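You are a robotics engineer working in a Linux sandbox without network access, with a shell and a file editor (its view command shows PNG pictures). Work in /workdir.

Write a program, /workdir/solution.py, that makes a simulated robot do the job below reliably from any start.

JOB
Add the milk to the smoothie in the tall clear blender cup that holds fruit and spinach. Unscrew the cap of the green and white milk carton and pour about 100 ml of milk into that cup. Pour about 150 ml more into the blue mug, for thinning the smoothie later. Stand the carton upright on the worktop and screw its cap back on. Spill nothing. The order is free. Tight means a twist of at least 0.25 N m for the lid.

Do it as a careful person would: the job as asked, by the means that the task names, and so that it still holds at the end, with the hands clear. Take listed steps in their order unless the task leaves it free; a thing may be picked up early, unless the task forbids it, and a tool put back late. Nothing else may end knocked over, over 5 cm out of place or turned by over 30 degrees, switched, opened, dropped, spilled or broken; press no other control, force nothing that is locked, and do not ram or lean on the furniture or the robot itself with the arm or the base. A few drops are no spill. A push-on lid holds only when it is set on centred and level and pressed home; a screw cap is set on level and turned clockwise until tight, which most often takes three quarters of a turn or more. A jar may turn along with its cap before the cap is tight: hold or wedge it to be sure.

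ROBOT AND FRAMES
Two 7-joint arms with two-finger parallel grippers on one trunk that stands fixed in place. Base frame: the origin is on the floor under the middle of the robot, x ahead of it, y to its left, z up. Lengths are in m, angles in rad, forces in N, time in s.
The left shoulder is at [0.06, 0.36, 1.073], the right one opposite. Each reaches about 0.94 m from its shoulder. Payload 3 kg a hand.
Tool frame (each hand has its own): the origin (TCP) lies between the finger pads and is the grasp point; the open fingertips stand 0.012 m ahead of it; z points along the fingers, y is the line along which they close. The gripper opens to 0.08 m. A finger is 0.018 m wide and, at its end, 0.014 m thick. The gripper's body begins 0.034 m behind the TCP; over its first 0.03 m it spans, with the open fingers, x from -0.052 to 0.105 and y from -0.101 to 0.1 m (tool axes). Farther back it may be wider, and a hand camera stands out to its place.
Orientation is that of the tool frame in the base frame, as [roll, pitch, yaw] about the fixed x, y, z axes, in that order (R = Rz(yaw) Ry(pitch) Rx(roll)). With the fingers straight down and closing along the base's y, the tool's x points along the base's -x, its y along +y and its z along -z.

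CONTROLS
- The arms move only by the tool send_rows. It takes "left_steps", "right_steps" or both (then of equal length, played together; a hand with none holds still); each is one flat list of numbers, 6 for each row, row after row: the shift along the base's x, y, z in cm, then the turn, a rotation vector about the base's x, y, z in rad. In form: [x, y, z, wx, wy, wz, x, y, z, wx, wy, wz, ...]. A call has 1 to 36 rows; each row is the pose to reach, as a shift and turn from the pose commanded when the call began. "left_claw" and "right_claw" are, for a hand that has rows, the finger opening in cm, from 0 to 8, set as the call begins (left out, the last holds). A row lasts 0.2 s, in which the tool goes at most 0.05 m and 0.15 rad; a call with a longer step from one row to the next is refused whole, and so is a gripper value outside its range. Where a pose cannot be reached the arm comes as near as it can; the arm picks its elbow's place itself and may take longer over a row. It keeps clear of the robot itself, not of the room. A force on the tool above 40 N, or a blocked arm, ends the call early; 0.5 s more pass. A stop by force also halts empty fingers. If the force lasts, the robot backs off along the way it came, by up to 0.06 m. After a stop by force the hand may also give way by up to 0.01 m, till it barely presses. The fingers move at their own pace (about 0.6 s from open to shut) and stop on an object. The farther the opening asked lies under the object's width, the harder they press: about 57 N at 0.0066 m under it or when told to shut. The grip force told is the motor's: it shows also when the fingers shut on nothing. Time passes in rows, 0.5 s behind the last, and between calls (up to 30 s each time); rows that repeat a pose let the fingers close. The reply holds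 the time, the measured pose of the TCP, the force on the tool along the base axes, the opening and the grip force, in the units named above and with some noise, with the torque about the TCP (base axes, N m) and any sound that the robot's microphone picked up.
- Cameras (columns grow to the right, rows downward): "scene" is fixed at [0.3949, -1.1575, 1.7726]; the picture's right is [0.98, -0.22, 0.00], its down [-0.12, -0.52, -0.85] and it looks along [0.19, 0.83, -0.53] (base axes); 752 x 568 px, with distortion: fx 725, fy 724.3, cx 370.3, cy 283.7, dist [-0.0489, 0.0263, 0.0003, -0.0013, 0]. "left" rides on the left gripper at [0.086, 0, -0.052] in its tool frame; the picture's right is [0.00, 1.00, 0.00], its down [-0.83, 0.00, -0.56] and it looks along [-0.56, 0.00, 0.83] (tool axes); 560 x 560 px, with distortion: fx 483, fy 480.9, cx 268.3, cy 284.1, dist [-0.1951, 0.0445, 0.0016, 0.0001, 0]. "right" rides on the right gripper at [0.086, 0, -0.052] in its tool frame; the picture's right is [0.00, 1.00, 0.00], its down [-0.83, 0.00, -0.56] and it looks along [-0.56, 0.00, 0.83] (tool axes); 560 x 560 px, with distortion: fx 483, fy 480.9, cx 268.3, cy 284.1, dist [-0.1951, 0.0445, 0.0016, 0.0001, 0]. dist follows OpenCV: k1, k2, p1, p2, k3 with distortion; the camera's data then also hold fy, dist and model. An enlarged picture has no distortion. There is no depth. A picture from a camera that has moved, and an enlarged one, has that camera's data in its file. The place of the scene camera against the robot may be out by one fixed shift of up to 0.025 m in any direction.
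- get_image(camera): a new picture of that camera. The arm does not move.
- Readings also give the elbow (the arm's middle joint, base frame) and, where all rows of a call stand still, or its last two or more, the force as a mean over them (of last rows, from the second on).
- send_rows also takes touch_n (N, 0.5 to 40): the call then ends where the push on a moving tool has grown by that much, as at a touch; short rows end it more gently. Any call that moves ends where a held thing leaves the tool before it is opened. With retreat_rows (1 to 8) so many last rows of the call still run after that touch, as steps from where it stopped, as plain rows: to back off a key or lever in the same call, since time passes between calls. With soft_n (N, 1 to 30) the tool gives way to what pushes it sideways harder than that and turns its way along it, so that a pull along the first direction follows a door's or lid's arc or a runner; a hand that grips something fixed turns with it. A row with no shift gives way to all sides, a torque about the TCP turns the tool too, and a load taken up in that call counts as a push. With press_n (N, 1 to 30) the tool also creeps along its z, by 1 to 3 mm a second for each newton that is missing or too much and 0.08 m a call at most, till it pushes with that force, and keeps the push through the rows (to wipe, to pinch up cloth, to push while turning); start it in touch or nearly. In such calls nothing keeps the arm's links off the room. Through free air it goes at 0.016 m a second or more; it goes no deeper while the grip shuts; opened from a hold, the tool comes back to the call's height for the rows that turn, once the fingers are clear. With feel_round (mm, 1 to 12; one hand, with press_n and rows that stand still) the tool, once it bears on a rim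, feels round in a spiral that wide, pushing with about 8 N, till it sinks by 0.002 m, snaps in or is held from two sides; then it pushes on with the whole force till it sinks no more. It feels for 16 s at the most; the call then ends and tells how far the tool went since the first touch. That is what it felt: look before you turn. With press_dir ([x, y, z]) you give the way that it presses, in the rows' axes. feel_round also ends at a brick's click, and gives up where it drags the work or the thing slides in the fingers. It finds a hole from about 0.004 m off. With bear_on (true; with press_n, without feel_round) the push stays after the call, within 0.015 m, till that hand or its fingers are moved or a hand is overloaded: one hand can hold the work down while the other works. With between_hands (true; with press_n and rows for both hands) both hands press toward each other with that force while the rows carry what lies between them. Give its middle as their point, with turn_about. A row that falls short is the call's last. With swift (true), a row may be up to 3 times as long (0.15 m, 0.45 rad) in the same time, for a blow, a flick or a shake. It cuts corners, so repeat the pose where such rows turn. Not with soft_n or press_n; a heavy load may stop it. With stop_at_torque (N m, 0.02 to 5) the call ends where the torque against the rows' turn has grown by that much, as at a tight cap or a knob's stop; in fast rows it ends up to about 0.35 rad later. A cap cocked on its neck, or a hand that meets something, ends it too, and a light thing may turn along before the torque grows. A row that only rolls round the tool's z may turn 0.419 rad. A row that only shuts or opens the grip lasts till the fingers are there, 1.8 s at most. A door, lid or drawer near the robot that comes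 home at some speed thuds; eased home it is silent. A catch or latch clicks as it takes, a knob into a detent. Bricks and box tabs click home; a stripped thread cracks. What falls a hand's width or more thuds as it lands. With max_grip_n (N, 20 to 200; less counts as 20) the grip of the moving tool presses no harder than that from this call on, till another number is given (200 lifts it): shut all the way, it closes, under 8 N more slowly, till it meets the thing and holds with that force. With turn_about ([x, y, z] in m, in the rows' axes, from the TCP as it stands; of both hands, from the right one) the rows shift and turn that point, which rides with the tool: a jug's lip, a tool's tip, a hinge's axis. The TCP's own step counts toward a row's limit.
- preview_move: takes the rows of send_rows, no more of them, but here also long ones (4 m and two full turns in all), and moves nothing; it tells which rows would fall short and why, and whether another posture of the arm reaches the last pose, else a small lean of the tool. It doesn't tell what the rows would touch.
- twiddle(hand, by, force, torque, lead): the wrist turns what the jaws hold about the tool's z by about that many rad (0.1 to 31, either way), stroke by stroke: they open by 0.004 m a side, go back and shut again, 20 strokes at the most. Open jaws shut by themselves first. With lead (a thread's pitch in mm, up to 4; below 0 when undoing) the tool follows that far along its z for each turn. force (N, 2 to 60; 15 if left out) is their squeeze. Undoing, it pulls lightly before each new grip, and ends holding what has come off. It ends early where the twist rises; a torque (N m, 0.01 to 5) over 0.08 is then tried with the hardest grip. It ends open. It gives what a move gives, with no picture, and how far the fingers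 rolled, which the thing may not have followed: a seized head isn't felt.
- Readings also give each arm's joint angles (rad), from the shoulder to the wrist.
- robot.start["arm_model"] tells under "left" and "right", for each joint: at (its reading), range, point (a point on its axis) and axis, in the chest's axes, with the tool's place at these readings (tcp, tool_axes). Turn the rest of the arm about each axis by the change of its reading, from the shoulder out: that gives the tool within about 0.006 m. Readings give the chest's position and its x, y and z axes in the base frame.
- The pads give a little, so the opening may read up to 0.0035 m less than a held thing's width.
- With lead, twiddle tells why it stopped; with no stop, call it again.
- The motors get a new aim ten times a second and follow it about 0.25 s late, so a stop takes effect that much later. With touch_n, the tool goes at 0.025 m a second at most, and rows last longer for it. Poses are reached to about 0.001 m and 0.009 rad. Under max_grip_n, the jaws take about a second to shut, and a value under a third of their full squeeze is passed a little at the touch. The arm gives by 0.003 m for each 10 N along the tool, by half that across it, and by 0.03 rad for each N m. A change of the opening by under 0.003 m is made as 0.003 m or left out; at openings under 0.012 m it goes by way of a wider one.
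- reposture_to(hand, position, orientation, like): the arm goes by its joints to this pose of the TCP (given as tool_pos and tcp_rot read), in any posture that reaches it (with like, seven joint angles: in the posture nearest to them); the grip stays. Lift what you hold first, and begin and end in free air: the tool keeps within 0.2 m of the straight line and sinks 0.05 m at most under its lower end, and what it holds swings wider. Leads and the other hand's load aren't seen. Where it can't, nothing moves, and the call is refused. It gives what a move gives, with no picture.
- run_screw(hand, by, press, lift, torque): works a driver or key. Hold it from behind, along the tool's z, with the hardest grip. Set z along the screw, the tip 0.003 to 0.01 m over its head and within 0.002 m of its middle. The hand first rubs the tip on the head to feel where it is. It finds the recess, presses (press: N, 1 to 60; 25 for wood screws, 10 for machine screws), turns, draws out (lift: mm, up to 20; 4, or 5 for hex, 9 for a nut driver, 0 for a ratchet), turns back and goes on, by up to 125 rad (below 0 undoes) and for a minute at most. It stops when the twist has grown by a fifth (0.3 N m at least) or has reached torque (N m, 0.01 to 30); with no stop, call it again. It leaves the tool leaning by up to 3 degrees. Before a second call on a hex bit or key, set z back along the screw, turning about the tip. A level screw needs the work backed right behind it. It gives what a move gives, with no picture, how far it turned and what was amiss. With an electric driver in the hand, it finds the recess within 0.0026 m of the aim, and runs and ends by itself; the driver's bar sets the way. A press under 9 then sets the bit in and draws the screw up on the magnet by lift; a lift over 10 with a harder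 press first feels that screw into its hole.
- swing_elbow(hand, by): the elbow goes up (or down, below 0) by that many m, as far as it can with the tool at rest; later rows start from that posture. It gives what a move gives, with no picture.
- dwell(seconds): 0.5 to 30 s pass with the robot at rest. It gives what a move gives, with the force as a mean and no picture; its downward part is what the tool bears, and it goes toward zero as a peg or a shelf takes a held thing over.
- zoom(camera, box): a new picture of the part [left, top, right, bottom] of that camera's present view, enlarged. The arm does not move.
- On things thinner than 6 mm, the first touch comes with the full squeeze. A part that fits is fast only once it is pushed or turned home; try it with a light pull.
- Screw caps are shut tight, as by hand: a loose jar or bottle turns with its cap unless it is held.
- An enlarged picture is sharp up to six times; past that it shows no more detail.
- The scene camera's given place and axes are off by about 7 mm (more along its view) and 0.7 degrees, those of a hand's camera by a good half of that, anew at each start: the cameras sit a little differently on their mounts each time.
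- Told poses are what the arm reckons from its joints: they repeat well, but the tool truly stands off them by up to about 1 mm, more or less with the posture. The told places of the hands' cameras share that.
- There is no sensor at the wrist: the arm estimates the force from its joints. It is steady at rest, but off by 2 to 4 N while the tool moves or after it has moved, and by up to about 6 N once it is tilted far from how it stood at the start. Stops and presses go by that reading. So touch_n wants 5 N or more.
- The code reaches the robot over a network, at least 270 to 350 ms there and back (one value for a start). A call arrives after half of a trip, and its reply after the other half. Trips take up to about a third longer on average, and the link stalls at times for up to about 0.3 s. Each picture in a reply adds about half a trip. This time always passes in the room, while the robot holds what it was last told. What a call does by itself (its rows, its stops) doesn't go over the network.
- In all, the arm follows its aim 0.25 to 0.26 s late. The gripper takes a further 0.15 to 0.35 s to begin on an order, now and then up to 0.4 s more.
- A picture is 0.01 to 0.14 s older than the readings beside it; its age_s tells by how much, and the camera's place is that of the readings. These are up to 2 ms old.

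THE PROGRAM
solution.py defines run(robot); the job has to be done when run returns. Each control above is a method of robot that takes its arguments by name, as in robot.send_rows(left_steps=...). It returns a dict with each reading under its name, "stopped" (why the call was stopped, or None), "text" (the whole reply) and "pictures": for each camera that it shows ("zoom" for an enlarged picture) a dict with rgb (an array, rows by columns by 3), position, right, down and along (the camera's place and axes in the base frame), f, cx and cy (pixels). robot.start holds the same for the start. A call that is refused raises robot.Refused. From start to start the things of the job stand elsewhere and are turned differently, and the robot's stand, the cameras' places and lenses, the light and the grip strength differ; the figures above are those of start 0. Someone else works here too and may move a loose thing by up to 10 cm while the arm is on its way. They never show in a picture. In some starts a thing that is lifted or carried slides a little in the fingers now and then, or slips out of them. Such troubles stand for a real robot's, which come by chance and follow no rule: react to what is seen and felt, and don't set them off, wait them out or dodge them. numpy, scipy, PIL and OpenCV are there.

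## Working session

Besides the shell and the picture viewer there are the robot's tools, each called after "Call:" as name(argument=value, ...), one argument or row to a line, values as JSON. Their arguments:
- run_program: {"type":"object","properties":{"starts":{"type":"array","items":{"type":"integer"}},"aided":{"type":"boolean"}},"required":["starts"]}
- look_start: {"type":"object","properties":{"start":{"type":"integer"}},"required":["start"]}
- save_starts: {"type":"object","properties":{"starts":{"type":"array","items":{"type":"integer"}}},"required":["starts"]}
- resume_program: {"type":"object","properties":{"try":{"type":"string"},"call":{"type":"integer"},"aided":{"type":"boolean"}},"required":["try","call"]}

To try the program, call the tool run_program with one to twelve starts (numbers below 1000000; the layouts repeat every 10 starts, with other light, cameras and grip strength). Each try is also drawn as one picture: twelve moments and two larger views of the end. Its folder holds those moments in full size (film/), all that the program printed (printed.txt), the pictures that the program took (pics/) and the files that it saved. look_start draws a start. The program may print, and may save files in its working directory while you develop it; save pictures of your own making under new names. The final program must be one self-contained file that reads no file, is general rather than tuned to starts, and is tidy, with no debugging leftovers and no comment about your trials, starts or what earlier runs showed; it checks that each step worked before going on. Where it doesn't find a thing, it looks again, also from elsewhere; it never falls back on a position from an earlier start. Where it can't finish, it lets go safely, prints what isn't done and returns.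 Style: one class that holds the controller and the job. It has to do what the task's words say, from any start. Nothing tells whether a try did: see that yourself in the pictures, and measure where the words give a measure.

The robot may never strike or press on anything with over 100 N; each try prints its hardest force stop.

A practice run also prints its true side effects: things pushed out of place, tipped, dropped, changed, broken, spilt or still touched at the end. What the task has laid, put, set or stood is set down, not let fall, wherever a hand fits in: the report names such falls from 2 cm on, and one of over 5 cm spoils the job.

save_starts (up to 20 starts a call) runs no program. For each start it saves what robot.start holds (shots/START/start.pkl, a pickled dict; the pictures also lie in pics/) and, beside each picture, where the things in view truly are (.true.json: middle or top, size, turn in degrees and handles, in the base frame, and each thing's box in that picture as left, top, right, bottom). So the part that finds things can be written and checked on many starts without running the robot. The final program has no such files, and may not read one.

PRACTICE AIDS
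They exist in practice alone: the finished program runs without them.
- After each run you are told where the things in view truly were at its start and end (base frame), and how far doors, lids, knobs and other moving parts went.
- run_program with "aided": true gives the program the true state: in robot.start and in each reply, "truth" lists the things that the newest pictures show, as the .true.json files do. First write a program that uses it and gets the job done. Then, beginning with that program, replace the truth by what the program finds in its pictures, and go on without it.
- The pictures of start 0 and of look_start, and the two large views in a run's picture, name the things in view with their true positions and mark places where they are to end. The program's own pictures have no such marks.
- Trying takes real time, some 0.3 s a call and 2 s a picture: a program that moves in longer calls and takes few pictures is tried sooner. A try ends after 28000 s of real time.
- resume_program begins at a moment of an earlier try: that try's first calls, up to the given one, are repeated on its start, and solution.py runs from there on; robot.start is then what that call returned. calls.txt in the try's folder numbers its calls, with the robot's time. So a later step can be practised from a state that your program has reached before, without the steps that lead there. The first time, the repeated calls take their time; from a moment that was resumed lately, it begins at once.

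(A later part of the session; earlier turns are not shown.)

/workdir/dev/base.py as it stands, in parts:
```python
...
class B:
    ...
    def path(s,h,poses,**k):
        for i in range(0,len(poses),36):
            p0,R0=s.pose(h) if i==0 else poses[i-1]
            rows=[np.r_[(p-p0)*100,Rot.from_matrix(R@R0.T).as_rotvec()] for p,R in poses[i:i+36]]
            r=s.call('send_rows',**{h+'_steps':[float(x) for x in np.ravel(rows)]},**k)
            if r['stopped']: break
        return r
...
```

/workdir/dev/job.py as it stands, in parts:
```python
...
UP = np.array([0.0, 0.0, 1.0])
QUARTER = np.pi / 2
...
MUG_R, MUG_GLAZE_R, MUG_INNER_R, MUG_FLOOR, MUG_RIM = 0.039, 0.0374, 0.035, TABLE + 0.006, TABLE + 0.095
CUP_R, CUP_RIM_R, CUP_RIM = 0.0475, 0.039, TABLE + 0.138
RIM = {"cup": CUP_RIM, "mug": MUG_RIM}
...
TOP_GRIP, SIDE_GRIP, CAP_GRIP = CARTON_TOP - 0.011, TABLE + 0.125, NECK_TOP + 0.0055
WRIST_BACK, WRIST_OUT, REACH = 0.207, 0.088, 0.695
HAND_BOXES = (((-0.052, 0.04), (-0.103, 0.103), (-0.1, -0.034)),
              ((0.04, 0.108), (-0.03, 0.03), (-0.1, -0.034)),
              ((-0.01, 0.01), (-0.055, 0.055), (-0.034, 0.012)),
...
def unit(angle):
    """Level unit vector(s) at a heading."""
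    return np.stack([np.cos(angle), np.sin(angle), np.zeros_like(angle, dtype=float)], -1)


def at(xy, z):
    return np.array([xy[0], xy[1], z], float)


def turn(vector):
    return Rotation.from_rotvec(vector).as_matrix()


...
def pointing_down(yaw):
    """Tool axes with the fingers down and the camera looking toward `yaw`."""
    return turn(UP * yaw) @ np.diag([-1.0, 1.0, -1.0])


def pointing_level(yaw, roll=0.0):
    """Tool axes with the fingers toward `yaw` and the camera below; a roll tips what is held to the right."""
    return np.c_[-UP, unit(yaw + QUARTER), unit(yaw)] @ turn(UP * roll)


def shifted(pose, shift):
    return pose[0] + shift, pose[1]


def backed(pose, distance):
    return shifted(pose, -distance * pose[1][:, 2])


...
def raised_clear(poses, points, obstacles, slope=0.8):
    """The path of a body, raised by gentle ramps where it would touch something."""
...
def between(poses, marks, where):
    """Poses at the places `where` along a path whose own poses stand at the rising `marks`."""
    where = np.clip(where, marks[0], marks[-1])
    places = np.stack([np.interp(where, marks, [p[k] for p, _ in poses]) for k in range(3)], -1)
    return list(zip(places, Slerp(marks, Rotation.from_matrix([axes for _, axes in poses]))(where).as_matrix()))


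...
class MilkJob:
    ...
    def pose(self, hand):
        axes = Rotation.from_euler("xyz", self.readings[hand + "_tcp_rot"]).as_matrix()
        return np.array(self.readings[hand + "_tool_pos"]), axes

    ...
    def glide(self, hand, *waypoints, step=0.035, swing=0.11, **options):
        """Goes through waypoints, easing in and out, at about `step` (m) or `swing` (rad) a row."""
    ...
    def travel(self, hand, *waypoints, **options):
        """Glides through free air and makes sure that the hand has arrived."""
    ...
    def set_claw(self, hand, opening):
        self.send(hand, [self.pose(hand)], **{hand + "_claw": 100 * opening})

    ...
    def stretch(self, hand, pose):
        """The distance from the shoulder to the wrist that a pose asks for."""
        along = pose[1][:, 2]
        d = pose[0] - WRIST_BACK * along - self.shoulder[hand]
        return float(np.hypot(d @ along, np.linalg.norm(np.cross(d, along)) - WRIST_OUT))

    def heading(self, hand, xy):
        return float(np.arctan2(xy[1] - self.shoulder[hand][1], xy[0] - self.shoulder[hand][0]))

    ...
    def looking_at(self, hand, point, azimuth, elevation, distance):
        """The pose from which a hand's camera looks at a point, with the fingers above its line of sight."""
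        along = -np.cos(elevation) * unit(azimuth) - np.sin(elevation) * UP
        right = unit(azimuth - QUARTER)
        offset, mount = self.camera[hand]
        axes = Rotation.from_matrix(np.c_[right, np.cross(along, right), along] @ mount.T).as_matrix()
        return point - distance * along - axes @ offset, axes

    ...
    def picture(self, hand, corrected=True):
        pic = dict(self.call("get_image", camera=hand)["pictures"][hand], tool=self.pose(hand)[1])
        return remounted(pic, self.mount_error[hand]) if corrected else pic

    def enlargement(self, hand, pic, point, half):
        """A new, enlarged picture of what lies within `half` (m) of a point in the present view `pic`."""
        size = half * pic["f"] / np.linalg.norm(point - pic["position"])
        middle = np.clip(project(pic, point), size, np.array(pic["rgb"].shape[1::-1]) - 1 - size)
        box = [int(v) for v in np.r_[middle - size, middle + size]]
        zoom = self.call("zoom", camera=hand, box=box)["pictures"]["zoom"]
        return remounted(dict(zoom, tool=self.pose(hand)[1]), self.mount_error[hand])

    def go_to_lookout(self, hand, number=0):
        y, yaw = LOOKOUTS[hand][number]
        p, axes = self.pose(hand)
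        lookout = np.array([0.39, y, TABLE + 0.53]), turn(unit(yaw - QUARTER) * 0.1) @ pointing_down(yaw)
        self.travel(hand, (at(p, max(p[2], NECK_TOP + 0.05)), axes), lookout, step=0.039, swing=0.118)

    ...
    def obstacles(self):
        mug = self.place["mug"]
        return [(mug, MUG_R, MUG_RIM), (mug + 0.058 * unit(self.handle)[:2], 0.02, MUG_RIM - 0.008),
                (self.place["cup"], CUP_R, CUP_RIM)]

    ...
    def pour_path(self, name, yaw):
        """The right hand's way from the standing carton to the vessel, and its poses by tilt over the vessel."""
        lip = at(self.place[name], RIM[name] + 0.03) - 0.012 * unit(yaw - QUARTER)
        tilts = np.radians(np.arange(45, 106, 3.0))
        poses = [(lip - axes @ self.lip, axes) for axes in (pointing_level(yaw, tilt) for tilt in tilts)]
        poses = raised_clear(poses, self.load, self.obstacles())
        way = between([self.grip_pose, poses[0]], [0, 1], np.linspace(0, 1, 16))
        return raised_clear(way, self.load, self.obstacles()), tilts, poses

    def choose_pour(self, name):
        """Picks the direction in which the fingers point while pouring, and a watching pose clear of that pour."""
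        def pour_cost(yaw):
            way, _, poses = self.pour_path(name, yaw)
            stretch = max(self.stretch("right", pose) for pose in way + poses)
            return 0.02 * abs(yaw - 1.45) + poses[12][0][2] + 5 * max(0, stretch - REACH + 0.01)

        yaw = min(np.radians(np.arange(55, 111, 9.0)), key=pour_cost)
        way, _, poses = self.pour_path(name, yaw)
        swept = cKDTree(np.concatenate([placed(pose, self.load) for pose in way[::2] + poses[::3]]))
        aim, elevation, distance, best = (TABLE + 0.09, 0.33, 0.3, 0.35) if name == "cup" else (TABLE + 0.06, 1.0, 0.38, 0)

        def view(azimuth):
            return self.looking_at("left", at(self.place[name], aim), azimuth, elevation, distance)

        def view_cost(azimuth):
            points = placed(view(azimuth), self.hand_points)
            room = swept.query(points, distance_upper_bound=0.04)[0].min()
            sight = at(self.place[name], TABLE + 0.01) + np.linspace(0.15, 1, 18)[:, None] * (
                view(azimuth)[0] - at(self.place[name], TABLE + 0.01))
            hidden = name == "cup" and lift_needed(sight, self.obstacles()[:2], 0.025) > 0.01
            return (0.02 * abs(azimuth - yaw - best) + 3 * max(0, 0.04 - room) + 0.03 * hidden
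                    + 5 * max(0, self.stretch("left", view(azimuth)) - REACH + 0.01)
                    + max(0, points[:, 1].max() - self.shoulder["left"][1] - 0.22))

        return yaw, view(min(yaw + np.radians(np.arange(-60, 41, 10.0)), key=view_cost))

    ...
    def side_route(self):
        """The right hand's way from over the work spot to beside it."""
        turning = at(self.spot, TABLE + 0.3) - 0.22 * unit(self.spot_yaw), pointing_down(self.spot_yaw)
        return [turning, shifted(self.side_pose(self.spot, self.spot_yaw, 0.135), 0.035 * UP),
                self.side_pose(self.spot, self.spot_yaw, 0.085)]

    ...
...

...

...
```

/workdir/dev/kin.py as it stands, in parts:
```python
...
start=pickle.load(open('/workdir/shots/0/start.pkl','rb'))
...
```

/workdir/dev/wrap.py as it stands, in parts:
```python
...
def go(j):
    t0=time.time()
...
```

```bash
        """Rolls the left hand about its own axis till its last joint reads `angle`."""
        p, axes = self.pose("left")
        rolls = np.linspace(0, self.readings["left_joint angles"][6] - angle, 5)[1:]
        self.travel("left", *[(p, axes @ turn(UP * roll)) for roll in rolls], swing=0.118)

    def unscrew(self):
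        wrist = self.readings["left_joint angles"][6]
        grip = at(self.place["carton"], CAP_GRIP), pointing_down(self.spot_yaw - QUARTER)
        self.travel("left", backed(grip, 0.022), left_claw=4.5)
        if not self.glide("left", grip, step=0.005, touch_n=9):
            raise RuntimeError("the fingers do not get round the cap")
        for _ in range(3):
            self.call("twiddle", hand="left", by=-9, force=40, torque=1.5, lead=-3)
            if self.holds("left", 2 * CAP_R):
                self.cap_axes = self.pose("left")[1]
                self.travel("left", backed(self.pose("left"), 0.04), step=0.008)
                self.roll_wrist(wrist)
                return
        raise RuntimeError("the cap does not come off")

    def screw_on(self):
        wrist = self.readings["left_joint angles"][6]
        yaw = self.spot_yaw - QUARTER
        self.travel("left", self.over("left", at(self.place["carton"], COLLAR_Z) - 0.022 * unit(yaw), 0.075, yaw))
        if self.glance("left") > 0.03:
            raise RuntimeError("the carton's neck is not where it was stood")
        seat = at(self.place["carton"], CAP_GRIP + 0.013), pointing_down(yaw)
        self.travel("left", backed(seat, 0.02), seat, step=0.008)
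        self.send("left", [self.pose("left")] * 6, press_n=6)
        self.call("twiddle", hand="left", by=12, force=40, torque=0.45, lead=3)
        self.cap_axes = None
        self.travel("left", backed(self.pose("left"), 0.035), step=0.01)
        self.roll_wrist(wrist)
        self.glance("left")

    # ----------------------------------------------------------------------------------------- pouring

    def move_watcher(self, pose):
        """Takes the left hand to a pose by a way that passes over everything on the worktop."""
        def lifted(p, axes):
            rise = max(0.0, NECK_TOP + 0.055 - p[2])
            return p + rise * (UP - 0.6 * unit(self.heading("left", p))), axes

        self.travel("left", lifted(*self.pose("left")), lifted(*pose), pose)

    def measure_vessel(self, name):
        """Measures a vessel from where the left hand is; returns how far off it stood, or infinity if unseen."""
        pic = self.picture("left")
        rough = spot_vessel(pic, name, self.place[name], 0.14, 0.004)
        if rough is None:
            return np.inf
        zoom = self.enlargement("left", pic, at(rough, RIM[name] - 0.02), 0.08)
        rim = find_rim(zoom, name, rough)
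        xy = rough if rim is None else rim
        moved, self.place[name] = gap(xy, self.place[name]), xy
        if name == "mug":
            self.handle = handle_heading(pic, xy)
        return moved

    def watch(self, name):
        """Finds a vessel and takes the left camera to where it sees the milk rise; returns the pour's direction."""
        for _ in range(4):
            if name == "cup":
                xy = self.place["cup"]
                self.move_watcher(self.looking_at("left", at(xy, CUP_RIM - 0.02), self.heading("left", xy) + np.pi, 0.72, 0.35))
                moved = self.measure_vessel("cup")
            if name == "mug" or moved < np.inf:
                yaw, view = self.choose_pour(name)
                self.move_watcher(view)
                moved = self.measure_vessel("mug") if name == "mug" else self.cup_drift()
            if moved < 0.015:
                return yaw
            if moved == np.inf:
                self.search([name], ("left",))
        raise RuntimeError(f"the {name} does not stay in view")

    def cup_drift(self):
        rough = spot_vessel(self.picture("left"), "cup", self.place["cup"], 0.14, 0.004)
        return np.inf if rough is None else 0.5 * gap(rough, self.place["cup"])

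    def serve(self, name, amount):
        yaw = self.watch(name)
        way, tilts, poses = self.pour_path(name, yaw)
        self.travel("right", way[0], step=0.008)
        self.travel("right", *way, poses[0], step=0.02, swing=0.06)
        self.meter(name, amount, tilts, poses)
        self.travel("right", poses[0], *way[::-1], step=0.02, swing=0.06)
        self.travel("right", shifted(self.grip_pose, 0.016 * UP), step=0.01)
        self.lower_carton(self.grip_pose)

    def meter(self, name, amount, tilts, poses):
        pass

    def run(self):
        self.search(["carton", "mug", "cup"], ("left", "right"))
        self.take_carton()
        self.unscrew()
        self.serve("cup", 100)
        self.serve("mug", 150)
        self.screw_on()
        self.release_from_side()
        self.go_to_lookout("left")


def run(robot):
    MilkJob(robot).run()
E
cat > wrap.py <<'E'
import sys,pickle,time,traceback,numpy as np,warnings
warnings.filterwarnings('ignore')
import job
from job import *
np.set_printoptions(precision=4,suppress=True,linewidth=200)
class Dev(job.MilkJob):
    n=0; k=0; truth={}
    def log(s,*a):
        print(*a,file=open('log.txt','a'))
    def call(s,control,**a):
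        t0=time.time(); r=super().call(control,**a); s.n+=1; fr=[f.name for f in traceback.extract_stack()[:-1] if f.filename.endswith(('job.py','wrap.py','solution.py')) and f.name not in('call','send','glide','run','picture','enlargement')]
        s.truth=dict(s.truth,**{t['name']:t for t in r.get('truth',[])})
        T={t['name']:t for t in r.get('truth',[])}
        tr=' '.join('%s%s y%s t%s'%(n[:4],T[n]['centre'],T[n]['yaw'],T[n]['tilt']) for n in('milk carton','lid','mug','tall blender cup') if n in T)
        ex={x:b for x,b in r.items() if not x.startswith(('left_','right_','chest','head')) and x not in('text','t','truth','pictures') and b not in(None,'')}
        h='left' if any('left' in str(x) for x in list(a)+[a.get('hand'),a.get('camera')]) else 'right'; R=s.readings
        st='' if control in('get_image','zoom') else '%s %s F%s T%s w%s g%s q%s'%(R[h+'_tool_pos'],R[h+'_tcp_rot'],R[h+'_force'],R[h+'_wrist_torque'],R[h+'_width'],R[h+'_grip_force'],np.round(R[h+'_joint angles'],2).tolist())
        s.log(s.n,'t',R['t'],'(%.0f)'%(time.time()-t0),'/'.join(fr[-3:]),control,h,st,ex or '','|',tr)
        s.where='_'.join(fr[-2:]); s.T=T
        return r
    def keep(s,pic,kind):
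        pickle.dump(dict(pic,truth=s.T,place=dict(s.place),t=s.readings['t']),open('%03d_%s_%s.pkl'%(s.n,s.where,kind),'wb')); return pic
    def picture(s,hand,corrected=True): return s.keep(super().picture(hand,corrected),hand)
    def enlargement(s,*a): return s.keep(super().enlargement(*a),'zoom')
    def note(s,tag):
        s.log('   ##',tag,{k:np.round(v,4).tolist() for k,v in s.place.items()},'yaw',s.carton_yaw and round(np.degrees(s.carton_yaw),1),'handle',s.handle and round(np.degrees(s.handle)),'edge',s.edge,'spot',s.spot,s.spot_yaw,'mount',{h:np.round(1e3*m,1).tolist() for h,m in s.mount_error.items()})
def noted(name):
    def f(s,*a,**k):
        r=getattr(super(Dev,s),name)(*a,**k); s.note('%s%s -> %s'%(name,[x for x in a if isinstance(x,(str,list))],r if not isinstance(r,tuple) else r[0])); return r
    setattr(Dev,name,f)
for n in('scan','sight_carton','glance','choose_spot','measure_vessel','cup_drift','lower_carton','choose_pour'):
    if hasattr(job.MilkJob,n): noted(n)
def go(j):
    t0=time.time()
    try: j.run(); print('ended t',j.readings['t'],'wall %.0f'%(time.time()-t0))
    except Exception as e: j.log(traceback.format_exc()); print('FAILED t',j.readings['t'],repr(e)[:200])
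E
cat > fake.py <<'E'
# kinematic stand-in: checks rows, reach, and planning for all layouts (no pictures)
import numpy as np,pickle,time,job
from job import *
from kin import Arm
np.set_printoptions(precision=3,suppress=True,linewidth=200)
L={0:((.634,-.488),-69,(.602,.237),173,(.856,-.001)),1:((.691,-.01),-154,(.67,.264),65,(.856,.049)),2:((.634,-.011),57,(.575,.43),18,(.806,.099)),3:((.679,-.092),26,(.59,.08),75,(.806,-.002)),4:((.64,-.408),-39,(.685,-.02),5,(.906,.049)),5:((.56,-.295),-170,(.566,.334),157,(.856,.048)),6:((.522,-.236),-101,(.611,.283),27,(.856,.099)),7:((.73,-.347),21,(.63,.272),-59,(.906,-.001)),8:((.739,-.186),37,(.539,.308),-58,(.856,.049)),9:((.635,-.213),84,(.627,.307),65,(.856,.048))}
class R: start=pickle.load(open('/workdir/shots/0/start.pkl','rb'))
def setup(l,dm=(0,0),dc=(0,0)):
    c,cy,m,h,k=L[l]; j=MilkJob(R); j.handle=np.radians(h); j.place=dict(carton=np.array(c),mug=np.array(m)-0.019*unit(j.handle)[:2]+dm,cup=np.array(k)+dc); j.edge=k[0]-0.351
    return j
def plan(j):
    t0=time.process_time(); j.choose_spot(np.radians([90,70,50])); out='spot %s %d'%(j.spot,np.degrees(j.spot_yaw))
    j.place['carton']=j.spot; j.carton_yaw=j.spot_yaw; p,a=j.side_pose(j.spot,j.spot_yaw); j.pose=lambda h:(p,a); j.note_grip()
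    for n in('cup','mug'):
        yaw,v=j.choose_pour(n); way,tl,po=j.pour_path(n,yaw); lip=[placed(x,j.lip)[2]-RIM[n] for x in po]
        d=v[0]-at(j.place[n],0); sw=np.concatenate([placed(x,j.load) for x in way+po]); pts=placed(v,j.hand_points)
        out+=' | %s yaw %d az %d sR %.3f sL %.3f room %.3f ymax %.2f lip(45,72,81,90) %s lift %.3f'%(n,np.degrees(yaw),np.degrees(np.arctan2(d[1],d[0])),max(j.stretch('right',x) for x in way+po),j.stretch('left',v),cKDTree(sw).query(pts)[0].min(),pts[:,1].max(),np.round(1e3*np.array(lip)[[0,9,12,15]]),way[0][0][2]-SIDE_GRIP)
    return out+' %.1fs'%(time.process_time()-t0)
if __name__=='__main__':
    for l in L: print(l,plan(setup(l)))
E
python3 fake.py
```

```text
0 spot [0.57 0.  ] 90 | cup yaw 82 az 101 sR 0.613 sL 0.671 room 0.083 ymax 0.41 lip(45,72,81,90) [171. 115.  93.  63.] lift 0.010 | mug yaw 82 az 81 sR 0.539 sL 0.607 room 0.088 ymax 0.46 lip(45,72,81,90) [152.  96.  64.  34.] lift 0.010 0.5s
1 spot [0.57 0.  ] 90 | cup yaw 82 az 101 sR 0.629 sL 0.669 room 0.083 ymax 0.46 lip(45,72,81,90) [171. 115.  93.  63.] lift 0.010 | mug yaw 82 az 81 sR 0.575 sL 0.641 room 0.088 ymax 0.48 lip(45,72,81,90) [152.  96.  64.  34.] lift 0.010 0.5s
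2 spot [0.57 0.  ] 90 | cup yaw 82 az 101 sR 0.604 sL 0.623 room 0.083 ymax 0.51 lip(45,72,81,90) [171. 115.  93.  63.] lift 0.010 | mug yaw 82 az 21 sR 0.664 sL 0.635 room 0.133 ymax 0.58 lip(45,72,81,90) [152.  96.  64.  34.] lift 0.010 0.5s
3 spot [ 0.54 -0.08] 90 | cup yaw 82 az 101 sR 0.565 sL 0.623 room 0.083 ymax 0.41 lip(45,72,81,90) [171. 115.  93.  63.] lift 0.010 | mug yaw 82 az 81 sR 0.399 sL 0.603 room 0.088 ymax 0.29 lip(45,72,81,90) [152.  96.  64.  34.] lift 0.010 0.5s
4 spot [ 0.6 -0.1] 90 | cup yaw 82 az 111 sR 0.676 sL 0.668 room 0.055 ymax 0.45 lip(45,72,81,90) [171. 115.  93.  63.] lift 0.088 | mug yaw 82 az 91 sR 0.456 sL 0.675 room 0.081 ymax 0.21 lip(45,72,81,90) [152.  96.  64.  34.] lift 0.010 0.5s
5 spot [0.57 0.  ] 90 | cup yaw 82 az 101 sR 0.629 sL 0.669 room 0.083 ymax 0.46 lip(45,72,81,90) [171. 115.  93.  63.] lift 0.010 | mug yaw 82 az 81 sR 0.591 sL 0.582 room 0.088 ymax 0.56 lip(45,72,81,90) [152.  96.  64.  34.] lift 0.010 0.5s
6 spot [0.567 0.   ] 90 | cup yaw 82 az 101 sR 0.649 sL 0.671 room 0.083 ymax 0.51 lip(45,72,81,90) [171. 115.  93.  63.] lift 0.010 | mug yaw 82 az 81 sR 0.554 sL 0.586 room 0.088 ymax 0.50 lip(45,72,81,90) [152.  96.  64.  34.] lift 0.010 0.5s
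7 spot [0.62 0.  ] 90 | cup yaw 82 az 111 sR 0.661 sL 0.672 room 0.055 ymax 0.40 lip(45,72,81,90) [171. 115.  93.  63.] lift 0.010 | mug yaw 82 az 81 sR 0.580 sL 0.608 room 0.088 ymax 0.52 lip(45,72,81,90) [152.  96.  64.  34.] lift 0.010 0.5s
8 spot [0.574 0.   ] 90 | cup yaw 82 az 101 sR 0.629 sL 0.669 room 0.083 ymax 0.46 lip(45,72,81,90) [171. 115.  93.  63.] lift 0.010 | mug yaw 82 az 81 sR 0.562 sL 0.540 room 0.088 ymax 0.55 lip(45,72,81,90) [152.  96.  64.  34.] lift 0.010 0.5s
9 spot [0.57 0.  ] 90 | cup yaw 82 az 101 sR 0.629 sL 0.669 room 0.083 ymax 0.46 lip(45,72,81,90) [171. 115.  93.  63.] lift 0.010 | mug yaw 82 az 81 sR 0.581 sL 0.607 room 0.088 ymax 0.52 lip(45,72,81,90) [152.  96.  64.  34.] lift 0.010 0.5s
```

```bash
cd /workdir/dev && python3 - <<'E'
s=open('job.py').read()
s=s.replace('''HAND_BOXES = (((-0.052, 0.04), (-0.103, 0.103), (-0.1, -0.034)),
              ((0.04, 0.108), (-0.03, 0.03), (-0.1, -0.034)),''','''HAND_BOXES = (((-0.034, 0.034), (-0.103, 0.103), (-0.1, -0.034)),
              ((-0.052, 0.108), (-0.03, 0.03), (-0.1, -0.034)),''')
s=s.replace('''        lip = at(self.place[name], RIM[name] + 0.03) - 0.012 * unit(yaw - QUARTER)
        tilts = np.radians(np.arange(45, 106, 3.0))
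        poses = [(lip - axes @ self.lip, axes) for axes in (pointing_level(yaw, tilt) for tilt in tilts)]
        poses = raised_clear(poses, self.load, self.obstacles())
        way = between([self.grip_pose, poses[0]], [0, 1], np.linspace(0, 1, 16))
''','''        tilts, poses = np.radians(np.arange(48, 106, 3.0)), []
        for tilt in tilts:
            aside = np.interp(np.degrees(tilt), [63, 78], [0.021, 0.002])
            lip = at(self.place[name], RIM[name] + 0.03) - 0.012 * unit(yaw - QUARTER) - aside * unit(yaw)
            axes = pointing_level(yaw, tilt)
            poses.append((lip - axes @ self.lip, axes))
        poses = raised_clear(poses, self.load, self.obstacles(), slope=1.5)
        way = between([shifted(self.grip_pose, 0.02 * UP), poses[0]], [0, 1], np.linspace(0, 1, 16))
''')
s=s.replace("min(yaw + np.radians(np.arange(-60, 41, 10.0)), key=view_cost)","min(np.radians(np.arange(15, 136, 10.0)), key=view_cost)")
s=s.replace("poses[12][0][2] + 5","poses[11][0][2] + 5")
open('job.py','w').write(s)
s=open('fake.py').read().replace('[[0,9,12,15]]','[[0,5,8,11,14]]').replace('(45,72,81,90)','')
open('fake.py','w').write(s)
E
python3 fake.py
cat >> wrap.py <<'E'
def weigh(j,name,wt):
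    """dev only: put a thing on the kitchen scale with the left hand and photograph the display"""
    S=np.array([wt[0]-0.015-0.025,wt[1]+0.525+0.02]); xy=j.place[name]; h='left'
    yaw=0.0 if name=='carton' else j.heading(h,xy); yawS=j.heading(h,S)
    side=0 if name=='carton' else (1 if name=='cup' else (-1 if np.sin(j.handle-yaw)>0 else 1))
    z={'carton':TOP_GRIP,'mug':MUG_RIM-0.011,'cup':CUP_RIM-0.008}[name]; r={'carton':0,'mug':0.037,'cup':0.0385}[name]
    def P(xy,yaw,dz,lean): return at(xy,z+dz)+side*r*unit(yaw+QUARTER),turn(unit(yaw-QUARTER)*lean)@pointing_down(yaw)
    for lean in np.radians(np.arange(0,46,3)):
        if max(j.stretch(h,P(xy,yaw,0.02,lean)),j.stretch(h,P(S,yawS,0.04,lean)))<0.69: break
    a,b=P(xy,yaw,0,lean),P(S,yawS,0.018,lean); op=0.08 if name=='carton' else 0.03
    def hi(p,dz): return shifted(p,dz*UP-0.5*dz*unit(j.heading(h,p[0])))
    def carry(a,b):
        j.travel(h,backed(a,0.045),left_claw=op*100); j.glide(h,a,step=0.008); j.set_claw(h,0)
        up=0.13 if name=='carton' else 0.045
        j.glide(h,shifted(a,0.02*UP),hi(a,up),hi(b,up),shifted(b,0.02*UP),step=0.025); j.glide(h,shifted(b,-0.002*UP),step=0.003,touch_n=12)
        j.set_claw(h,op); j.glide(h,backed(j.pose(h),0.05))
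    j.move_watcher(backed(a,0.12)); carry(a,b)
    D=np.array([wt[0]-0.015,wt[1]+0.525-0.085,0.918])
    j.move_watcher(j.looking_at(h,D,np.pi+0.25,0.9,0.42)); pic=j.picture(h)
    zm=j.enlargement(h,pic,D,0.06); cv2.imwrite('scale_%s.png'%name,zm['rgb'][...,::-1])
    if name!='carton': j.move_watcher(backed(b,0.12)); carry(b,a)
    j.go_to_lookout(h)
E
cat > ../solution.py <<'E'
import sys; sys.path.insert(0,'/workdir/dev')
from wrap import *
class D(Dev):
    def meter(s,name,amount,tilts,poses): s.picture('left')
def run(robot):
    wt=[t for t in robot.start['truth'] if t['name']=='worktop'][0]['top']
    j=D(robot); go(j)
    if j.readings['t']>100 and j.grip_pose is None:
        try:
            j.travel('right',*j.side_route()[::-1])
            for n in (['mug','cup'] if wt[0]<0.82 else [])+['carton']: weigh(j,n,wt)
        except Exception as e: print('weigh',repr(e)[:150])
E
```

```text
0 spot [0.57 0.  ] 90 | cup yaw 82 az 104 sR 0.598 sL 0.656 room 0.091 ymax 0.41 lip [109.  56.  50.  41.  34.] lift 0.020 | mug yaw 82 az 84 sR 0.528 sL 0.603 room 0.124 ymax 0.46 lip [114.  86.  51.  39.  34.] lift 0.020 0.5s
1 spot [0.57 0.  ] 90 | cup yaw 82 az 104 sR 0.613 sL 0.654 room 0.091 ymax 0.46 lip [109.  56.  50.  41.  34.] lift 0.020 | mug yaw 82 az 84 sR 0.564 sL 0.636 room 0.142 ymax 0.48 lip [89. 62. 47. 39. 34.] lift 0.020 0.5s
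2 spot [0.57 0.  ] 90 | cup yaw 82 az 104 sR 0.586 sL 0.607 room 0.091 ymax 0.51 lip [109.  56.  50.  41.  34.] lift 0.020 | mug yaw 82 az 24 sR 0.657 sL 0.634 room 0.171 ymax 0.58 lip [89. 62. 47. 39. 34.] lift 0.020 0.5s
3 spot [ 0.54 -0.08] 90 | cup yaw 82 az 104 sR 0.550 sL 0.608 room 0.091 ymax 0.41 lip [119.  94.  62.  41.  34.] lift 0.020 | mug yaw 82 az 84 sR 0.399 sL 0.599 room 0.142 ymax 0.29 lip [89. 62. 47. 39. 34.] lift 0.020 0.5s
4 spot [ 0.6 -0.1] 90 | cup yaw 91 az 114 sR 0.686 sL 0.654 room 0.088 ymax 0.45 lip [133.  94.  62.  44.  52.] lift 0.089 | mug yaw 82 az 94 sR 0.455 sL 0.671 room 0.131 ymax 0.21 lip [89. 62. 47. 39. 34.] lift 0.020 0.5s
5 spot [0.57 0.  ] 90 | cup yaw 82 az 104 sR 0.613 sL 0.654 room 0.091 ymax 0.46 lip [109.  56.  50.  41.  34.] lift 0.020 | mug yaw 82 az 84 sR 0.583 sL 0.578 room 0.129 ymax 0.56 lip [107.  66.  51.  39.  34.] lift 0.020 0.5s
6 spot [0.567 0.   ] 90 | cup yaw 82 az 104 sR 0.632 sL 0.655 room 0.091 ymax 0.51 lip [109.  56.  50.  41.  34.] lift 0.020 | mug yaw 82 az 84 sR 0.544 sL 0.582 room 0.142 ymax 0.50 lip [89. 62. 47. 39. 34.] lift 0.020 0.5s
7 spot [0.62 0.  ] 90 | cup yaw 82 az 114 sR 0.647 sL 0.658 room 0.061 ymax 0.40 lip [109.  56.  50.  41.  34.] lift 0.020 | mug yaw 82 az 84 sR 0.570 sL 0.603 room 0.142 ymax 0.52 lip [89. 62. 47. 39. 34.] lift 0.020 0.5s
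8 spot [0.574 0.   ] 90 | cup yaw 82 az 104 sR 0.613 sL 0.654 room 0.091 ymax 0.46 lip [109.  56.  50.  41.  34.] lift 0.020 | mug yaw 82 az 84 sR 0.555 sL 0.536 room 0.142 ymax 0.55 lip [89. 62. 47. 39. 34.] lift 0.020 0.5s
9 spot [0.57 0.  ] 90 | cup yaw 82 az 104 sR 0.613 sL 0.654 room 0.091 ymax 0.46 lip [109.  56.  50.  41.  34.] lift 0.020 | mug yaw 82 az 84 sR 0.571 sL 0.602 room 0.142 ymax 0.52 lip [89. 62. 47. 39. 34.] lift 0.020 0.5s
```

Call:
run_program(
  starts=[30,31,32,33,34,35,36,37,38,39],
  aided=true,
)

```text
start 30: the program ran to its end; ended at 257 s after 83 calls; force stops 1, the hardest at 40 N; side effects: none; picture: runs/007_start30/film.png
truly, at the start (base frame, m): milk carton middle [0.634, -0.488, 1.016], turned -69.0 degrees; tall blender cup middle [0.856, -0.001, 0.969], turned -75.0 degrees; mug middle [0.602, 0.237, 0.947], turned 173.0 degrees; worktop top [0.86, -0.14, 0.9], turned -90.0 degrees; lid middle [0.634, -0.488, 1.131], turned -69.0 degrees
truly, at the end (base frame, m): milk carton middle [0.552, 0.062, 1.016], turned -75.0 degrees; tall blender cup middle [0.856, -0.001, 0.969], turned -75.0 degrees; mug middle [0.602, 0.237, 0.947], turned 173.0 degrees; worktop top [0.86, -0.14, 0.9], turned -90.0 degrees; honey bottle middle [0.868, -0.143, 0.966], turned 138.0 degrees; spinach leaf middle [0.859, -0.005, 1.008], turned 46.0 degrees; spinach leaf middle [0.819, -0.4, 0.927], turned -127.0 degrees; spinach leaf middle [0.809, -0.42, 0.931], turned -75.0 degrees; spinach leaf middle [0.874, -0.016, 1.005], turned -7.0 degrees; spinach leaf middle [0.809, -0.414, 0.918], turned -97.0 degrees; spinach leaf middle [0.853, -0.395, 0.93], turned 160.0 degrees; spinach bowl middle [0.835,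 -0.42, 0.934], turned -90.0 degrees; spinach leaf middle [0.879, -0.003, 1.005], turned 87.0 degrees; spinach leaf middle [0.813, -0.439, 0.922], turned -39.0 degrees; measuring cup middle [0.896, -0.164, 0.922], turned -72.0 degrees; spinach leaf middle [0.884, 0.007, 0.995], turned 117.0 degrees
truly, parts that move: pulse key slides from 0 (shut) to 4 (open) mm: -0 at the start, -0 to -0 on the way, -0 at the end; honey lid turns from 0 (shut) to 165 (open) degrees: 123.2 at the start, 123.2 to 123.2 on the way, 123.2 at the end; top drawer slides from 0 (shut) to 615 (open) mm: 0 at the start, 0 to 0 on the way, 0 at the end; kitchen scale tare button slides from 0 (shut) to 2 (open) mm: -0 at the start, -0 to -0 on the way, -0 at the end
ended t 217.3 wall 573

start 31: the program ran to its end; ended at 269 s after 94 calls; force stops 0; side effects: none; picture: runs/007_start31/film.png
truly, at the start (base frame, m): milk carton middle [0.691, -0.01, 1.016], turned -154.0 degrees; tall blender cup middle [0.856, 0.049, 0.969], turned -75.0 degrees; mug middle [0.67, 0.264, 0.947], turned 65.0 degrees; worktop top [0.86, -0.09, 0.9], turned -90.0 degrees; lid middle [0.691, -0.01, 1.131], turned -154.0 degrees
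truly, at the end (base frame, m): milk carton middle [0.818, 0.456, 1.034], turned -173.0 degrees; tall blender cup middle [0.856, 0.049, 0.969], turned -75.0 degrees; mug middle [0.67, 0.264, 0.947], turned 65.0 degrees; worktop top [0.86, -0.09, 0.9], turned -90.0 degrees; honey bottle middle [0.868, -0.093, 0.966], turned 138.0 degrees; spinach leaf middle [0.853, -0.345, 0.93], turned 160.0 degrees; spinach bowl middle [0.835, -0.37, 0.934], turned -90.0 degrees; spinach leaf middle [0.849, -0.384, 0.935], turned 79.0 degrees; spinach leaf middle [0.831, -0.398, 0.928], turned 30.0 degrees
truly, parts that move: pulse key slides from 0 (shut) to 4 (open) mm: -0 at the start, -0 to -0 on the way, -0 at the end; speed dial turns from 0 (shut) to 110 (open) degrees: 0 at the start, 0 to 0 on the way, 0 at the end; safety collar slides from 0 (shut) to 2 (open) mm: -0 at the start, -0 to -0 on the way, -0 at the end; honey lid turns from 0 (shut) to 165 (open) degrees: 123.2 at the start, 123.2 to 123.2 on the way, 123.2 at the end; kitchen scale tare button slides from 0 (shut) to 2 (open) mm: -0 at the start, -0 to -0 on the way, -0 at the end; top drawer slides from 0 (shut) to 615 (open) mm: 0 at the start, 0 to 0 on the way, 0 at the end
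ended t 232.1 wall 652

start 32: the program ran to its end; ended at 223 s after 71 calls; force stops 0; side effects: none; picture: runs/007_start32/film.png
truly, at the start (base frame, m): milk carton middle [0.634, -0.011, 1.016], turned 57.0 degrees; tall blender cup middle [0.806, 0.098, 0.969], turned -75.0 degrees; mug middle [0.575, 0.43, 0.947], turned 18.0 degrees; worktop top [0.81, -0.04, 0.9], turned -90.0 degrees; lid middle [0.634, -0.011, 1.131], turned 57.0 degrees; spinach leaf middle [0.804, 0.128, 0.999], turned 19.0 degrees; spinach leaf middle [0.806, 0.123, 1.0], turned 31.0 degrees; spinach leaf middle [0.794, 0.104, 1.0], turned -81.0 degrees; spinach leaf middle [0.805, 0.116, 0.995], turned 1.0 degrees; spinach leaf middle [0.809, 0.095, 1.008], turned 46.0 degrees; spinach leaf middle [0.809, 0.079, 1.006], turned -41.0 degrees; spinach leaf middle [0.834, 0.106, 0.995], turned 117.0 degrees; spinach leaf middle [0.829, 0.096, 1.005], turned 87.0 degrees; spinach leaf middle [0.824, 0.084, 1.005], turned -7.0 degrees; honey bottle middle [0.818, -0.043, 0.966], turned 138.0 degrees; kitchen scale tare button middle [0.85, 0.399, 0.919], slid to -0.0 (shut 0.0, open 0.002)
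truly, at the end (base frame, m): milk carton middle [0.574, 0.0, 1.016], turned 0.0 degrees; tall blender cup middle [0.806, 0.098, 0.969], turned -75.0 degrees; mug middle [0.575, 0.43, 0.947], turned 18.0 degrees; worktop top [0.81, -0.04, 0.9], turned -90.0 degrees; lid middle [0.574, 0.0, 1.131], turned 31.0 degrees; spinach leaf middle [0.759, -0.32, 0.931], turned -75.0 degrees; spinach leaf middle [0.769, -0.3, 0.927], turned -127.0 degrees; spinach leaf middle [0.759, -0.314, 0.918], turned -97.0 degrees; spinach leaf middle [0.786, -0.298, 0.922], turned 178.0 degrees; spinach bowl middle [0.785, -0.32, 0.934], turned -90.0 degrees; spinach leaf middle [0.803, -0.295, 0.93], turned 160.0 degrees; honey bottle middle [0.818, -0.043, 0.966], turned 138.0 degrees; measuring cup middle [0.846, -0.064, 0.922], turned -72.0 degrees; spinach leaf middle [0.809, 0.095, 1.008], turned 46.0 degrees; spinach leaf middle [0.794, 0.104, 1.0], turned -81.0 degrees; honey cap middle [0.848, -0.001, 0.93], turned 138.0 degrees
truly, parts that move: kitchen scale tare button slides from 0 (shut) to 2 (open) mm: -0 at the start, -0 to -0 on the way, -0 at the end; pulse key slides from 0 (shut) to 4 (open) mm: -0 at the start, -0 to -0 on the way, -0 at the end; speed dial turns from 0 (shut) to 110 (open) degrees: 0 at the start, 0 to 0 on the way, 0 at the end; honey lid turns from 0 (shut) to 165 (open) degrees: 123.2 at the start, 123.2 to 123.2 on the way, 123.2 at the end
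FAILED t 215.9 RuntimeError('the left hand does not reach its goal')
weigh RuntimeError('the left hand does not reach its goal')

start 33: the program ran to its end; ended at 214 s after 71 calls; force stops 1, the hardest at 40 N; side effects: none; picture: runs/007_start33/film.png
truly, at the start (base frame, m): milk carton middle [0.679, -0.092, 1.016], turned 26.0 degrees; tall blender cup middle [0.806, -0.001, 0.969], turned -75.0 degrees; mug middle [0.59, 0.08, 0.947], turned 75.0 degrees; worktop top [0.81, -0.14, 0.9], turned -90.0 degrees; lid middle [0.679, -0.092, 1.131], turned 26.0 degrees; honey bottle middle [0.818, -0.143, 0.966], turned 138.0 degrees
truly, at the end (base frame, m): milk carton middle [0.545, -0.081, 1.016], turned 1.0 degrees; tall blender cup middle [0.806, -0.001, 0.969], turned -75.0 degrees; mug middle [0.59, 0.08, 0.947], turned 75.0 degrees; worktop top [0.81, -0.14, 0.9], turned -90.0 degrees; lid middle [0.545, -0.081, 1.131], turned 89.0 degrees; spinach leaf middle [0.806, 0.023, 1.0], turned 31.0 degrees; honey bottle middle [0.818, -0.143, 0.966], turned 138.0 degrees; honey cap middle [0.848, -0.101, 0.93], turned 138.0 degrees; pulse key middle [0.905, -0.053, 1.037], slid to -0.0 (shut 0.0, open 0.004); measuring cup middle [0.846, -0.164, 0.922], turned -72.0 degrees; honey lid middle [0.874, -0.077, 0.949], turned to 123.2 degrees (shut 0.0, open 165.0); speed dial middle [0.918, -0.1, 1.036], turned to 0.0 degrees (shut 0.0, open 110.0); spinach bowl middle [0.785, -0.42, 0.934], turned -90.0 degrees; safety collar middle [0.961, -0.058, 1.076], slid to -0.0 (shut 0.0, open 0.002); drive coupling middle [0.961, -0.058, 1.048], turned to -0.0 degrees (shut 0.0, open 360.0); blender base middle [0.961, -0.058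, 0.988], turned -70.0 degrees
truly, parts that move: pulse key slides from 0 (shut) to 4 (open) mm: -0 at the start, -0 to -0 on the way, -0 at the end; speed dial turns from 0 (shut) to 110 (open) degrees: 0 at the start, 0 to 0 on the way, 0 at the end; safety collar slides from 0 (shut) to 2 (open) mm: -0 at the start, -0 to -0 on the way, -0 at the end; honey lid turns from 0 (shut) to 165 (open) degrees: 123.2 at the start, 123.2 to 123.2 on the way, 123.2 at the end; drive coupling turns from 0 (shut) to 360 (open) degrees: -0 at the start, -0 to -0 on the way, -0 at the end
ended t 203.2 wall 585
weigh RuntimeError('the left hand was stopped on its way: stopped in row 3 (left hand): the force on the tool passed its limit at 40 N (the readings are fro

start 34: the program ran to its end; ended at 246 s after 82 calls; force stops 0; side effects: none; picture: runs/007_start34/film.png
truly, at the start (base frame, m): milk carton middle [0.64, -0.408, 1.016], turned -39.0 degrees; tall blender cup middle [0.906, 0.049, 0.969], turned -75.0 degrees; mug middle [0.685, -0.02, 0.947], turned 5.0 degrees; worktop top [0.91, -0.09, 0.9], turned -90.0 degrees; lid middle [0.64, -0.408, 1.131], turned -39.0 degrees
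truly, at the end (base frame, m): milk carton middle [0.868, 0.456, 1.034], turned 7.0 degrees; tall blender cup middle [0.906, 0.049, 0.969], turned -75.0 degrees; mug middle [0.685, -0.02, 0.947], turned 5.0 degrees; worktop top [0.91, -0.09, 0.9], turned -90.0 degrees; spinach leaf middle [0.859, -0.37, 0.931], turned -75.0 degrees; spinach leaf middle [0.869, -0.35, 0.927], turned -127.0 degrees; spinach leaf middle [0.859, -0.364, 0.918], turned -97.0 degrees; spinach leaf middle [0.863, -0.389, 0.922], turned -39.0 degrees; spinach bowl middle [0.885, -0.37, 0.934], turned -90.0 degrees; spinach leaf middle [0.903, -0.345, 0.93], turned 160.0 degrees; spinach leaf middle [0.881, -0.398, 0.928], turned 30.0 degrees; spinach leaf middle [0.899, -0.384, 0.935], turned 79.0 degrees; spinach leaf middle [0.906, -0.376, 0.925], turned 108.0 degrees
truly, parts that move: honey lid turns from 0 (shut) to 165 (open) degrees: 123.2 at the start, 123.2 to 123.2 on the way, 123.2 at the end; pulse key slides from 0 (shut) to 4 (open) mm: -0 at the start, -0 to -0 on the way, -0 at the end; safety collar slides from 0 (shut) to 2 (open) mm: -0 at the start, -0 to -0 on the way, -0 at the end; speed dial turns from 0 (shut) to 110 (open) degrees: 0 at the start, 0 to 0 on the way, 0 at the end; kitchen scale tare button slides from 0 (shut) to 2 (open) mm: -0 at the start, -0 to -0 on the way, -0 at the end
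ended t 206.9 wall 572

start 35: the program ran to its end; ended at 250 s after 82 calls; force stops 0; side effects: none; picture: runs/007_start35/film.png
truly, at the start (base frame, m): milk carton middle [0.56, -0.295, 1.016], turned -170.0 degrees; tall blender cup middle [0.856, 0.049, 0.969], turned -75.0 degrees; mug middle [0.566, 0.334, 0.947], turned 157.0 degrees; worktop top [0.86, -0.09, 0.9], turned -90.0 degrees; lid middle [0.56, -0.295, 1.131], turned -170.0 degrees
truly, at the end (base frame, m): milk carton middle [0.82, 0.457, 1.034], turned -173.0 degrees; tall blender cup middle [0.856, 0.049, 0.969], turned -75.0 degrees; mug middle [0.566, 0.334, 0.947], turned 157.0 degrees; worktop top [0.86, -0.09, 0.9], turned -90.0 degrees; honey bottle middle [0.868, -0.093, 0.966], turned 138.0 degrees; spinach leaf middle [0.844, 0.054, 1.0], turned -81.0 degrees; spinach leaf middle [0.859, 0.045, 1.008], turned 46.0 degrees; measuring cup middle [0.896, -0.114, 0.922], turned -72.0 degrees
truly, parts that move: pulse key slides from 0 (shut) to 4 (open) mm: -0 at the start, -0 to -0 on the way, -0 at the end; honey lid turns from 0 (shut) to 165 (open) degrees: 123.2 at the start, 123.2 to 123.2 on the way, 123.2 at the end; kitchen scale tare button slides from 0 (shut) to 2 (open) mm: -0 at the start, -0 to -0 on the way, -0 at the end
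ended t 211.7 wall 592

start 36: the program ran to its end; ended at 284 s after 87 calls; force stops 0; side effects: none; picture: runs/007_start36/film.png
truly, at the start (base frame, m): milk carton middle [0.522, -0.236, 1.016], turned -101.0 degrees; tall blender cup middle [0.856, 0.098, 0.969], turned -75.0 degrees; mug middle [0.611, 0.283, 0.947], turned 27.0 degrees; worktop top [0.86, -0.04, 0.9], turned -90.0 degrees; lid middle [0.522, -0.236, 1.131], turned -101.0 degrees; spinach leaf middle [0.809, -0.32, 0.931], turned -75.0 degrees; spinach leaf middle [0.819, -0.3, 0.927], turned -127.0 degrees; spinach leaf middle [0.809, -0.314, 0.918], turned -97.0 degrees; spinach leaf middle [0.813, -0.34, 0.922], turned -39.0 degrees
truly, at the end (base frame, m): milk carton middle [0.563, 0.004, 1.016], turned -90.0 degrees; tall blender cup middle [0.856, 0.098, 0.969], turned -75.0 degrees; mug middle [0.611, 0.283, 0.947], turned 27.0 degrees; worktop top [0.86, -0.04, 0.9], turned -90.0 degrees; lid middle [0.563, 0.004, 1.131], turned -98.0 degrees; spinach bowl middle [0.835, -0.32, 0.934], turned -90.0 degrees; spinach leaf middle [0.853, -0.295, 0.93], turned 160.0 degrees; spinach leaf middle [0.849, -0.334, 0.935], turned 79.0 degrees; spinach leaf middle [0.856, -0.326, 0.925], turned 108.0 degrees; honey bottle middle [0.868, -0.043, 0.966], turned 138.0 degrees
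truly, parts that move: honey lid turns from 0 (shut) to 165 (open) degrees: 123.2 at the start, 123.2 to 123.2 on the way, 123.2 at the end; pulse key slides from 0 (shut) to 4 (open) mm: -0 at the start, -0 to -0 on the way, -0 at the end; speed dial turns from 0 (shut) to 110 (open) degrees: 0 at the start, 0 to 0 on the way, 0 at the end; safety collar slides from 0 (shut) to 2 (open) mm: -0 at the start, -0 to -0 on the way, -0 at the end; kitchen scale tare button slides from 0 (shut) to 2 (open) mm: -0 at the start, -0 to -0 on the way, -0 at the end; top drawer slides from 0 (shut) to 615 (open) mm: 0 at the start, 0 to 0 on the way, 0 at the end
ended t 204.8 wall 575

start 37: the program ran to its end; ended at 252 s after 88 calls; force stops 0; side effects: none; picture: runs/007_start37/film.png
truly, at the start (base frame, m): milk carton middle [0.73, -0.347, 1.016], turned 21.0 degrees; tall blender cup middle [0.906, -0.001, 0.969], turned -75.0 degrees; mug middle [0.63, 0.272, 0.947], turned -59.0 degrees; worktop top [0.91, -0.14, 0.9], turned -90.0 degrees; lid middle [0.73, -0.347, 1.131], turned 21.0 degrees
truly, at the end (base frame, m): milk carton middle [0.871, 0.406, 1.034], turned 3.0 degrees; tall blender cup middle [0.906, -0.001, 0.969], turned -75.0 degrees; mug middle [0.63, 0.272, 0.947], turned -59.0 degrees; honey bottle middle [0.918, -0.143, 0.966], turned 138.0 degrees; spinach leaf middle [0.909, -0.02, 1.006], turned -41.0 degrees; spinach leaf middle [0.887, -0.015, 0.975], turned 123.0 degrees; spinach leaf middle [0.894, 0.004, 1.0], turned -81.0 degrees; spinach leaf middle [0.909, -0.005, 1.008], turned 46.0 degrees; spinach leaf middle [0.893, -0.003, 0.987], turned 86.0 degrees; spinach leaf middle [0.869, -0.4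, 0.927], turned -127.0 degrees; spinach leaf middle [0.859, -0.42, 0.931], turned -75.0 degrees; spinach leaf middle [0.915, -0.01, 0.996], turned -179.0 degrees; spinach leaf middle [0.924, -0.016, 1.005], turned -7.0 degrees; spinach leaf middle [0.903, -0.395, 0.93], turned 160.0 degrees; spinach leaf middle [0.905, 0.016, 0.995], turned 1.0 degrees; spinach leaf middle [0.921, 0.003, 0.994], turned -117.0 degrees
truly, parts that move: kitchen scale tare button slides from 0 (shut) to 2 (open) mm: -0 at the start, -0 to -0 on the way, -0 at the end
ended t 213.9 wall 565

start 38: the program ran to its end; ended at 252 s after 82 calls; force stops 0; side effects: none; picture: runs/007_start38/film.png
truly, at the start (base frame, m): milk carton middle [0.739, -0.186, 1.016], turned 37.0 degrees; tall blender cup middle [0.856, 0.048, 0.969], turned -75.0 degrees; mug middle [0.54, 0.308, 0.947], turned -58.0 degrees; worktop top [0.86, -0.09, 0.9], turned -90.0 degrees; lid middle [0.739, -0.186, 1.131], turned 37.0 degrees; spinach leaf middle [0.854, 0.078, 0.999], turned 19.0 degrees; spinach leaf middle [0.844, 0.054, 1.0], turned -81.0 degrees; spinach leaf middle [0.856, 0.073, 1.0], turned 31.0 degrees; spinach leaf middle [0.855, 0.066, 0.995], turned 1.0 degrees; spinach leaf middle [0.859, 0.045, 1.008], turned 46.0 degrees; spinach leaf middle [0.859, 0.029, 1.006], turned -41.0 degrees; spinach leaf middle [0.874, 0.034, 1.005], turned -7.0 degrees; spinach leaf middle [0.879, 0.046, 1.005], turned 87.0 degrees; spinach leaf middle [0.884, 0.056, 0.995], turned 117.0 degrees; spinach leaf middle [0.809, -0.37, 0.931], turned -75.0 degrees; spinach leaf middle [0.819, -0.35, 0.927], turned -127.0 degrees
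truly, at the end (base frame, m): milk carton middle [0.818, 0.456, 1.034], turned 7.0 degrees; tall blender cup middle [0.856, 0.048, 0.969], turned -75.0 degrees; mug middle [0.54, 0.308, 0.947], turned -58.0 degrees; worktop top [0.86, -0.09, 0.9], turned -90.0 degrees; honey bottle middle [0.868, -0.093, 0.966], turned 138.0 degrees; spinach leaf middle [0.844, 0.054, 1.0], turned -81.0 degrees; spinach leaf middle [0.859, 0.045, 1.008], turned 46.0 degrees; spinach leaf middle [0.874, 0.034, 1.005], turned -7.0 degrees; measuring cup middle [0.896, -0.114, 0.922], turned -72.0 degrees
truly, parts that move: speed dial turns from 0 (shut) to 110 (open) degrees: 0 at the start, 0 to 0 on the way, 0 at the end; pulse key slides from 0 (shut) to 4 (open) mm: -0 at the start, -0 to -0 on the way, -0 at the end; safety collar slides from 0 (shut) to 2 (open) mm: -0 at the start, -0 to -0 on the way, -0 at the end; honey lid turns from 0 (shut) to 165 (open) degrees: 123.2 at the start, 123.2 to 123.2 on the way, 123.2 at the end; kitchen scale tare button slides from 0 (shut) to 2 (open) mm: -0 at the start, -0 to -0 on the way, -0 at the end
ended t 215.7 wall 613

start 39: the program ran to its end; ended at 260 s after 82 calls; force stops 0; side effects: none; picture: runs/007_start39/film.png
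truly, at the start (base frame, m): milk carton middle [0.635, -0.213, 1.016], turned 84.0 degrees; tall blender cup middle [0.856, 0.049, 0.969], turned -75.0 degrees; mug middle [0.627, 0.307, 0.947], turned 65.0 degrees; worktop top [0.86, -0.09, 0.9], turned -90.0 degrees; lid middle [0.635, -0.213, 1.131], turned 84.0 degrees; spinach leaf middle [0.844, 0.054, 1.0], turned -81.0 degrees; spinach leaf middle [0.854, 0.078, 0.999], turned 20.0 degrees; spinach leaf middle [0.856, 0.074, 1.0], turned 31.0 degrees; spinach leaf middle [0.859, 0.045, 1.008], turned 46.0 degrees; spinach leaf middle [0.855, 0.066, 0.995], turned 1.0 degrees; spinach leaf middle [0.843, 0.047, 0.987], turned 86.0 degrees; spinach leaf middle [0.859, 0.03, 1.006], turned -41.0 degrees; spinach leaf middle [0.837, 0.035, 0.975], turned 123.0 degrees; spinach leaf middle [0.865, 0.04, 0.996], turned -179.0 degrees; spinach leaf middle [0.871, 0.053, 0.994], turned -117.0 degrees; spinach leaf middle [0.874, 0.034, 1.005], turned -7.0 degrees
truly, at the end (base frame, m): milk carton middle [0.819, 0.455, 1.034], turned 97.0 degrees; tall blender cup middle [0.856, 0.049, 0.969], turned -75.0 degrees; mug middle [0.627, 0.307, 0.947], turned 65.0 degrees; worktop top [0.86, -0.09, 0.9], turned -90.0 degrees; spinach leaf middle [0.819, -0.35, 0.927], turned -127.0 degrees; spinach leaf middle [0.809, -0.37, 0.931], turned -75.0 degrees; honey bottle middle [0.868, -0.093, 0.966], turned 138.0 degrees; spinach leaf middle [0.853, -0.345, 0.93], turned 160.0 degrees; spinach bowl middle [0.835, -0.37, 0.934], turned -90.0 degrees; spinach leaf middle [0.813, -0.389, 0.922], turned -39.0 degrees; spinach leaf middle [0.849, -0.384, 0.935], turned 79.0 degrees; spinach leaf middle [0.831, -0.398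, 0.928], turned 30.0 degrees; spinach leaf middle [0.85, -0.363, 0.915], turned 132.0 degrees; spinach leaf middle [0.856, -0.376, 0.925], turned 108.0 degrees; spinach leaf middle [0.835, -0.389, 0.914], turned -1.0 degrees; spinach leaf middle [0.859, 0.03, 1.006], turned -41.0 degrees
truly, parts that move: kitchen scale tare button slides from 0 (shut) to 2 (open) mm: -0 at the start, -0 to -0 on the way, -0 at the end
ended t 222.2 wall 632
```

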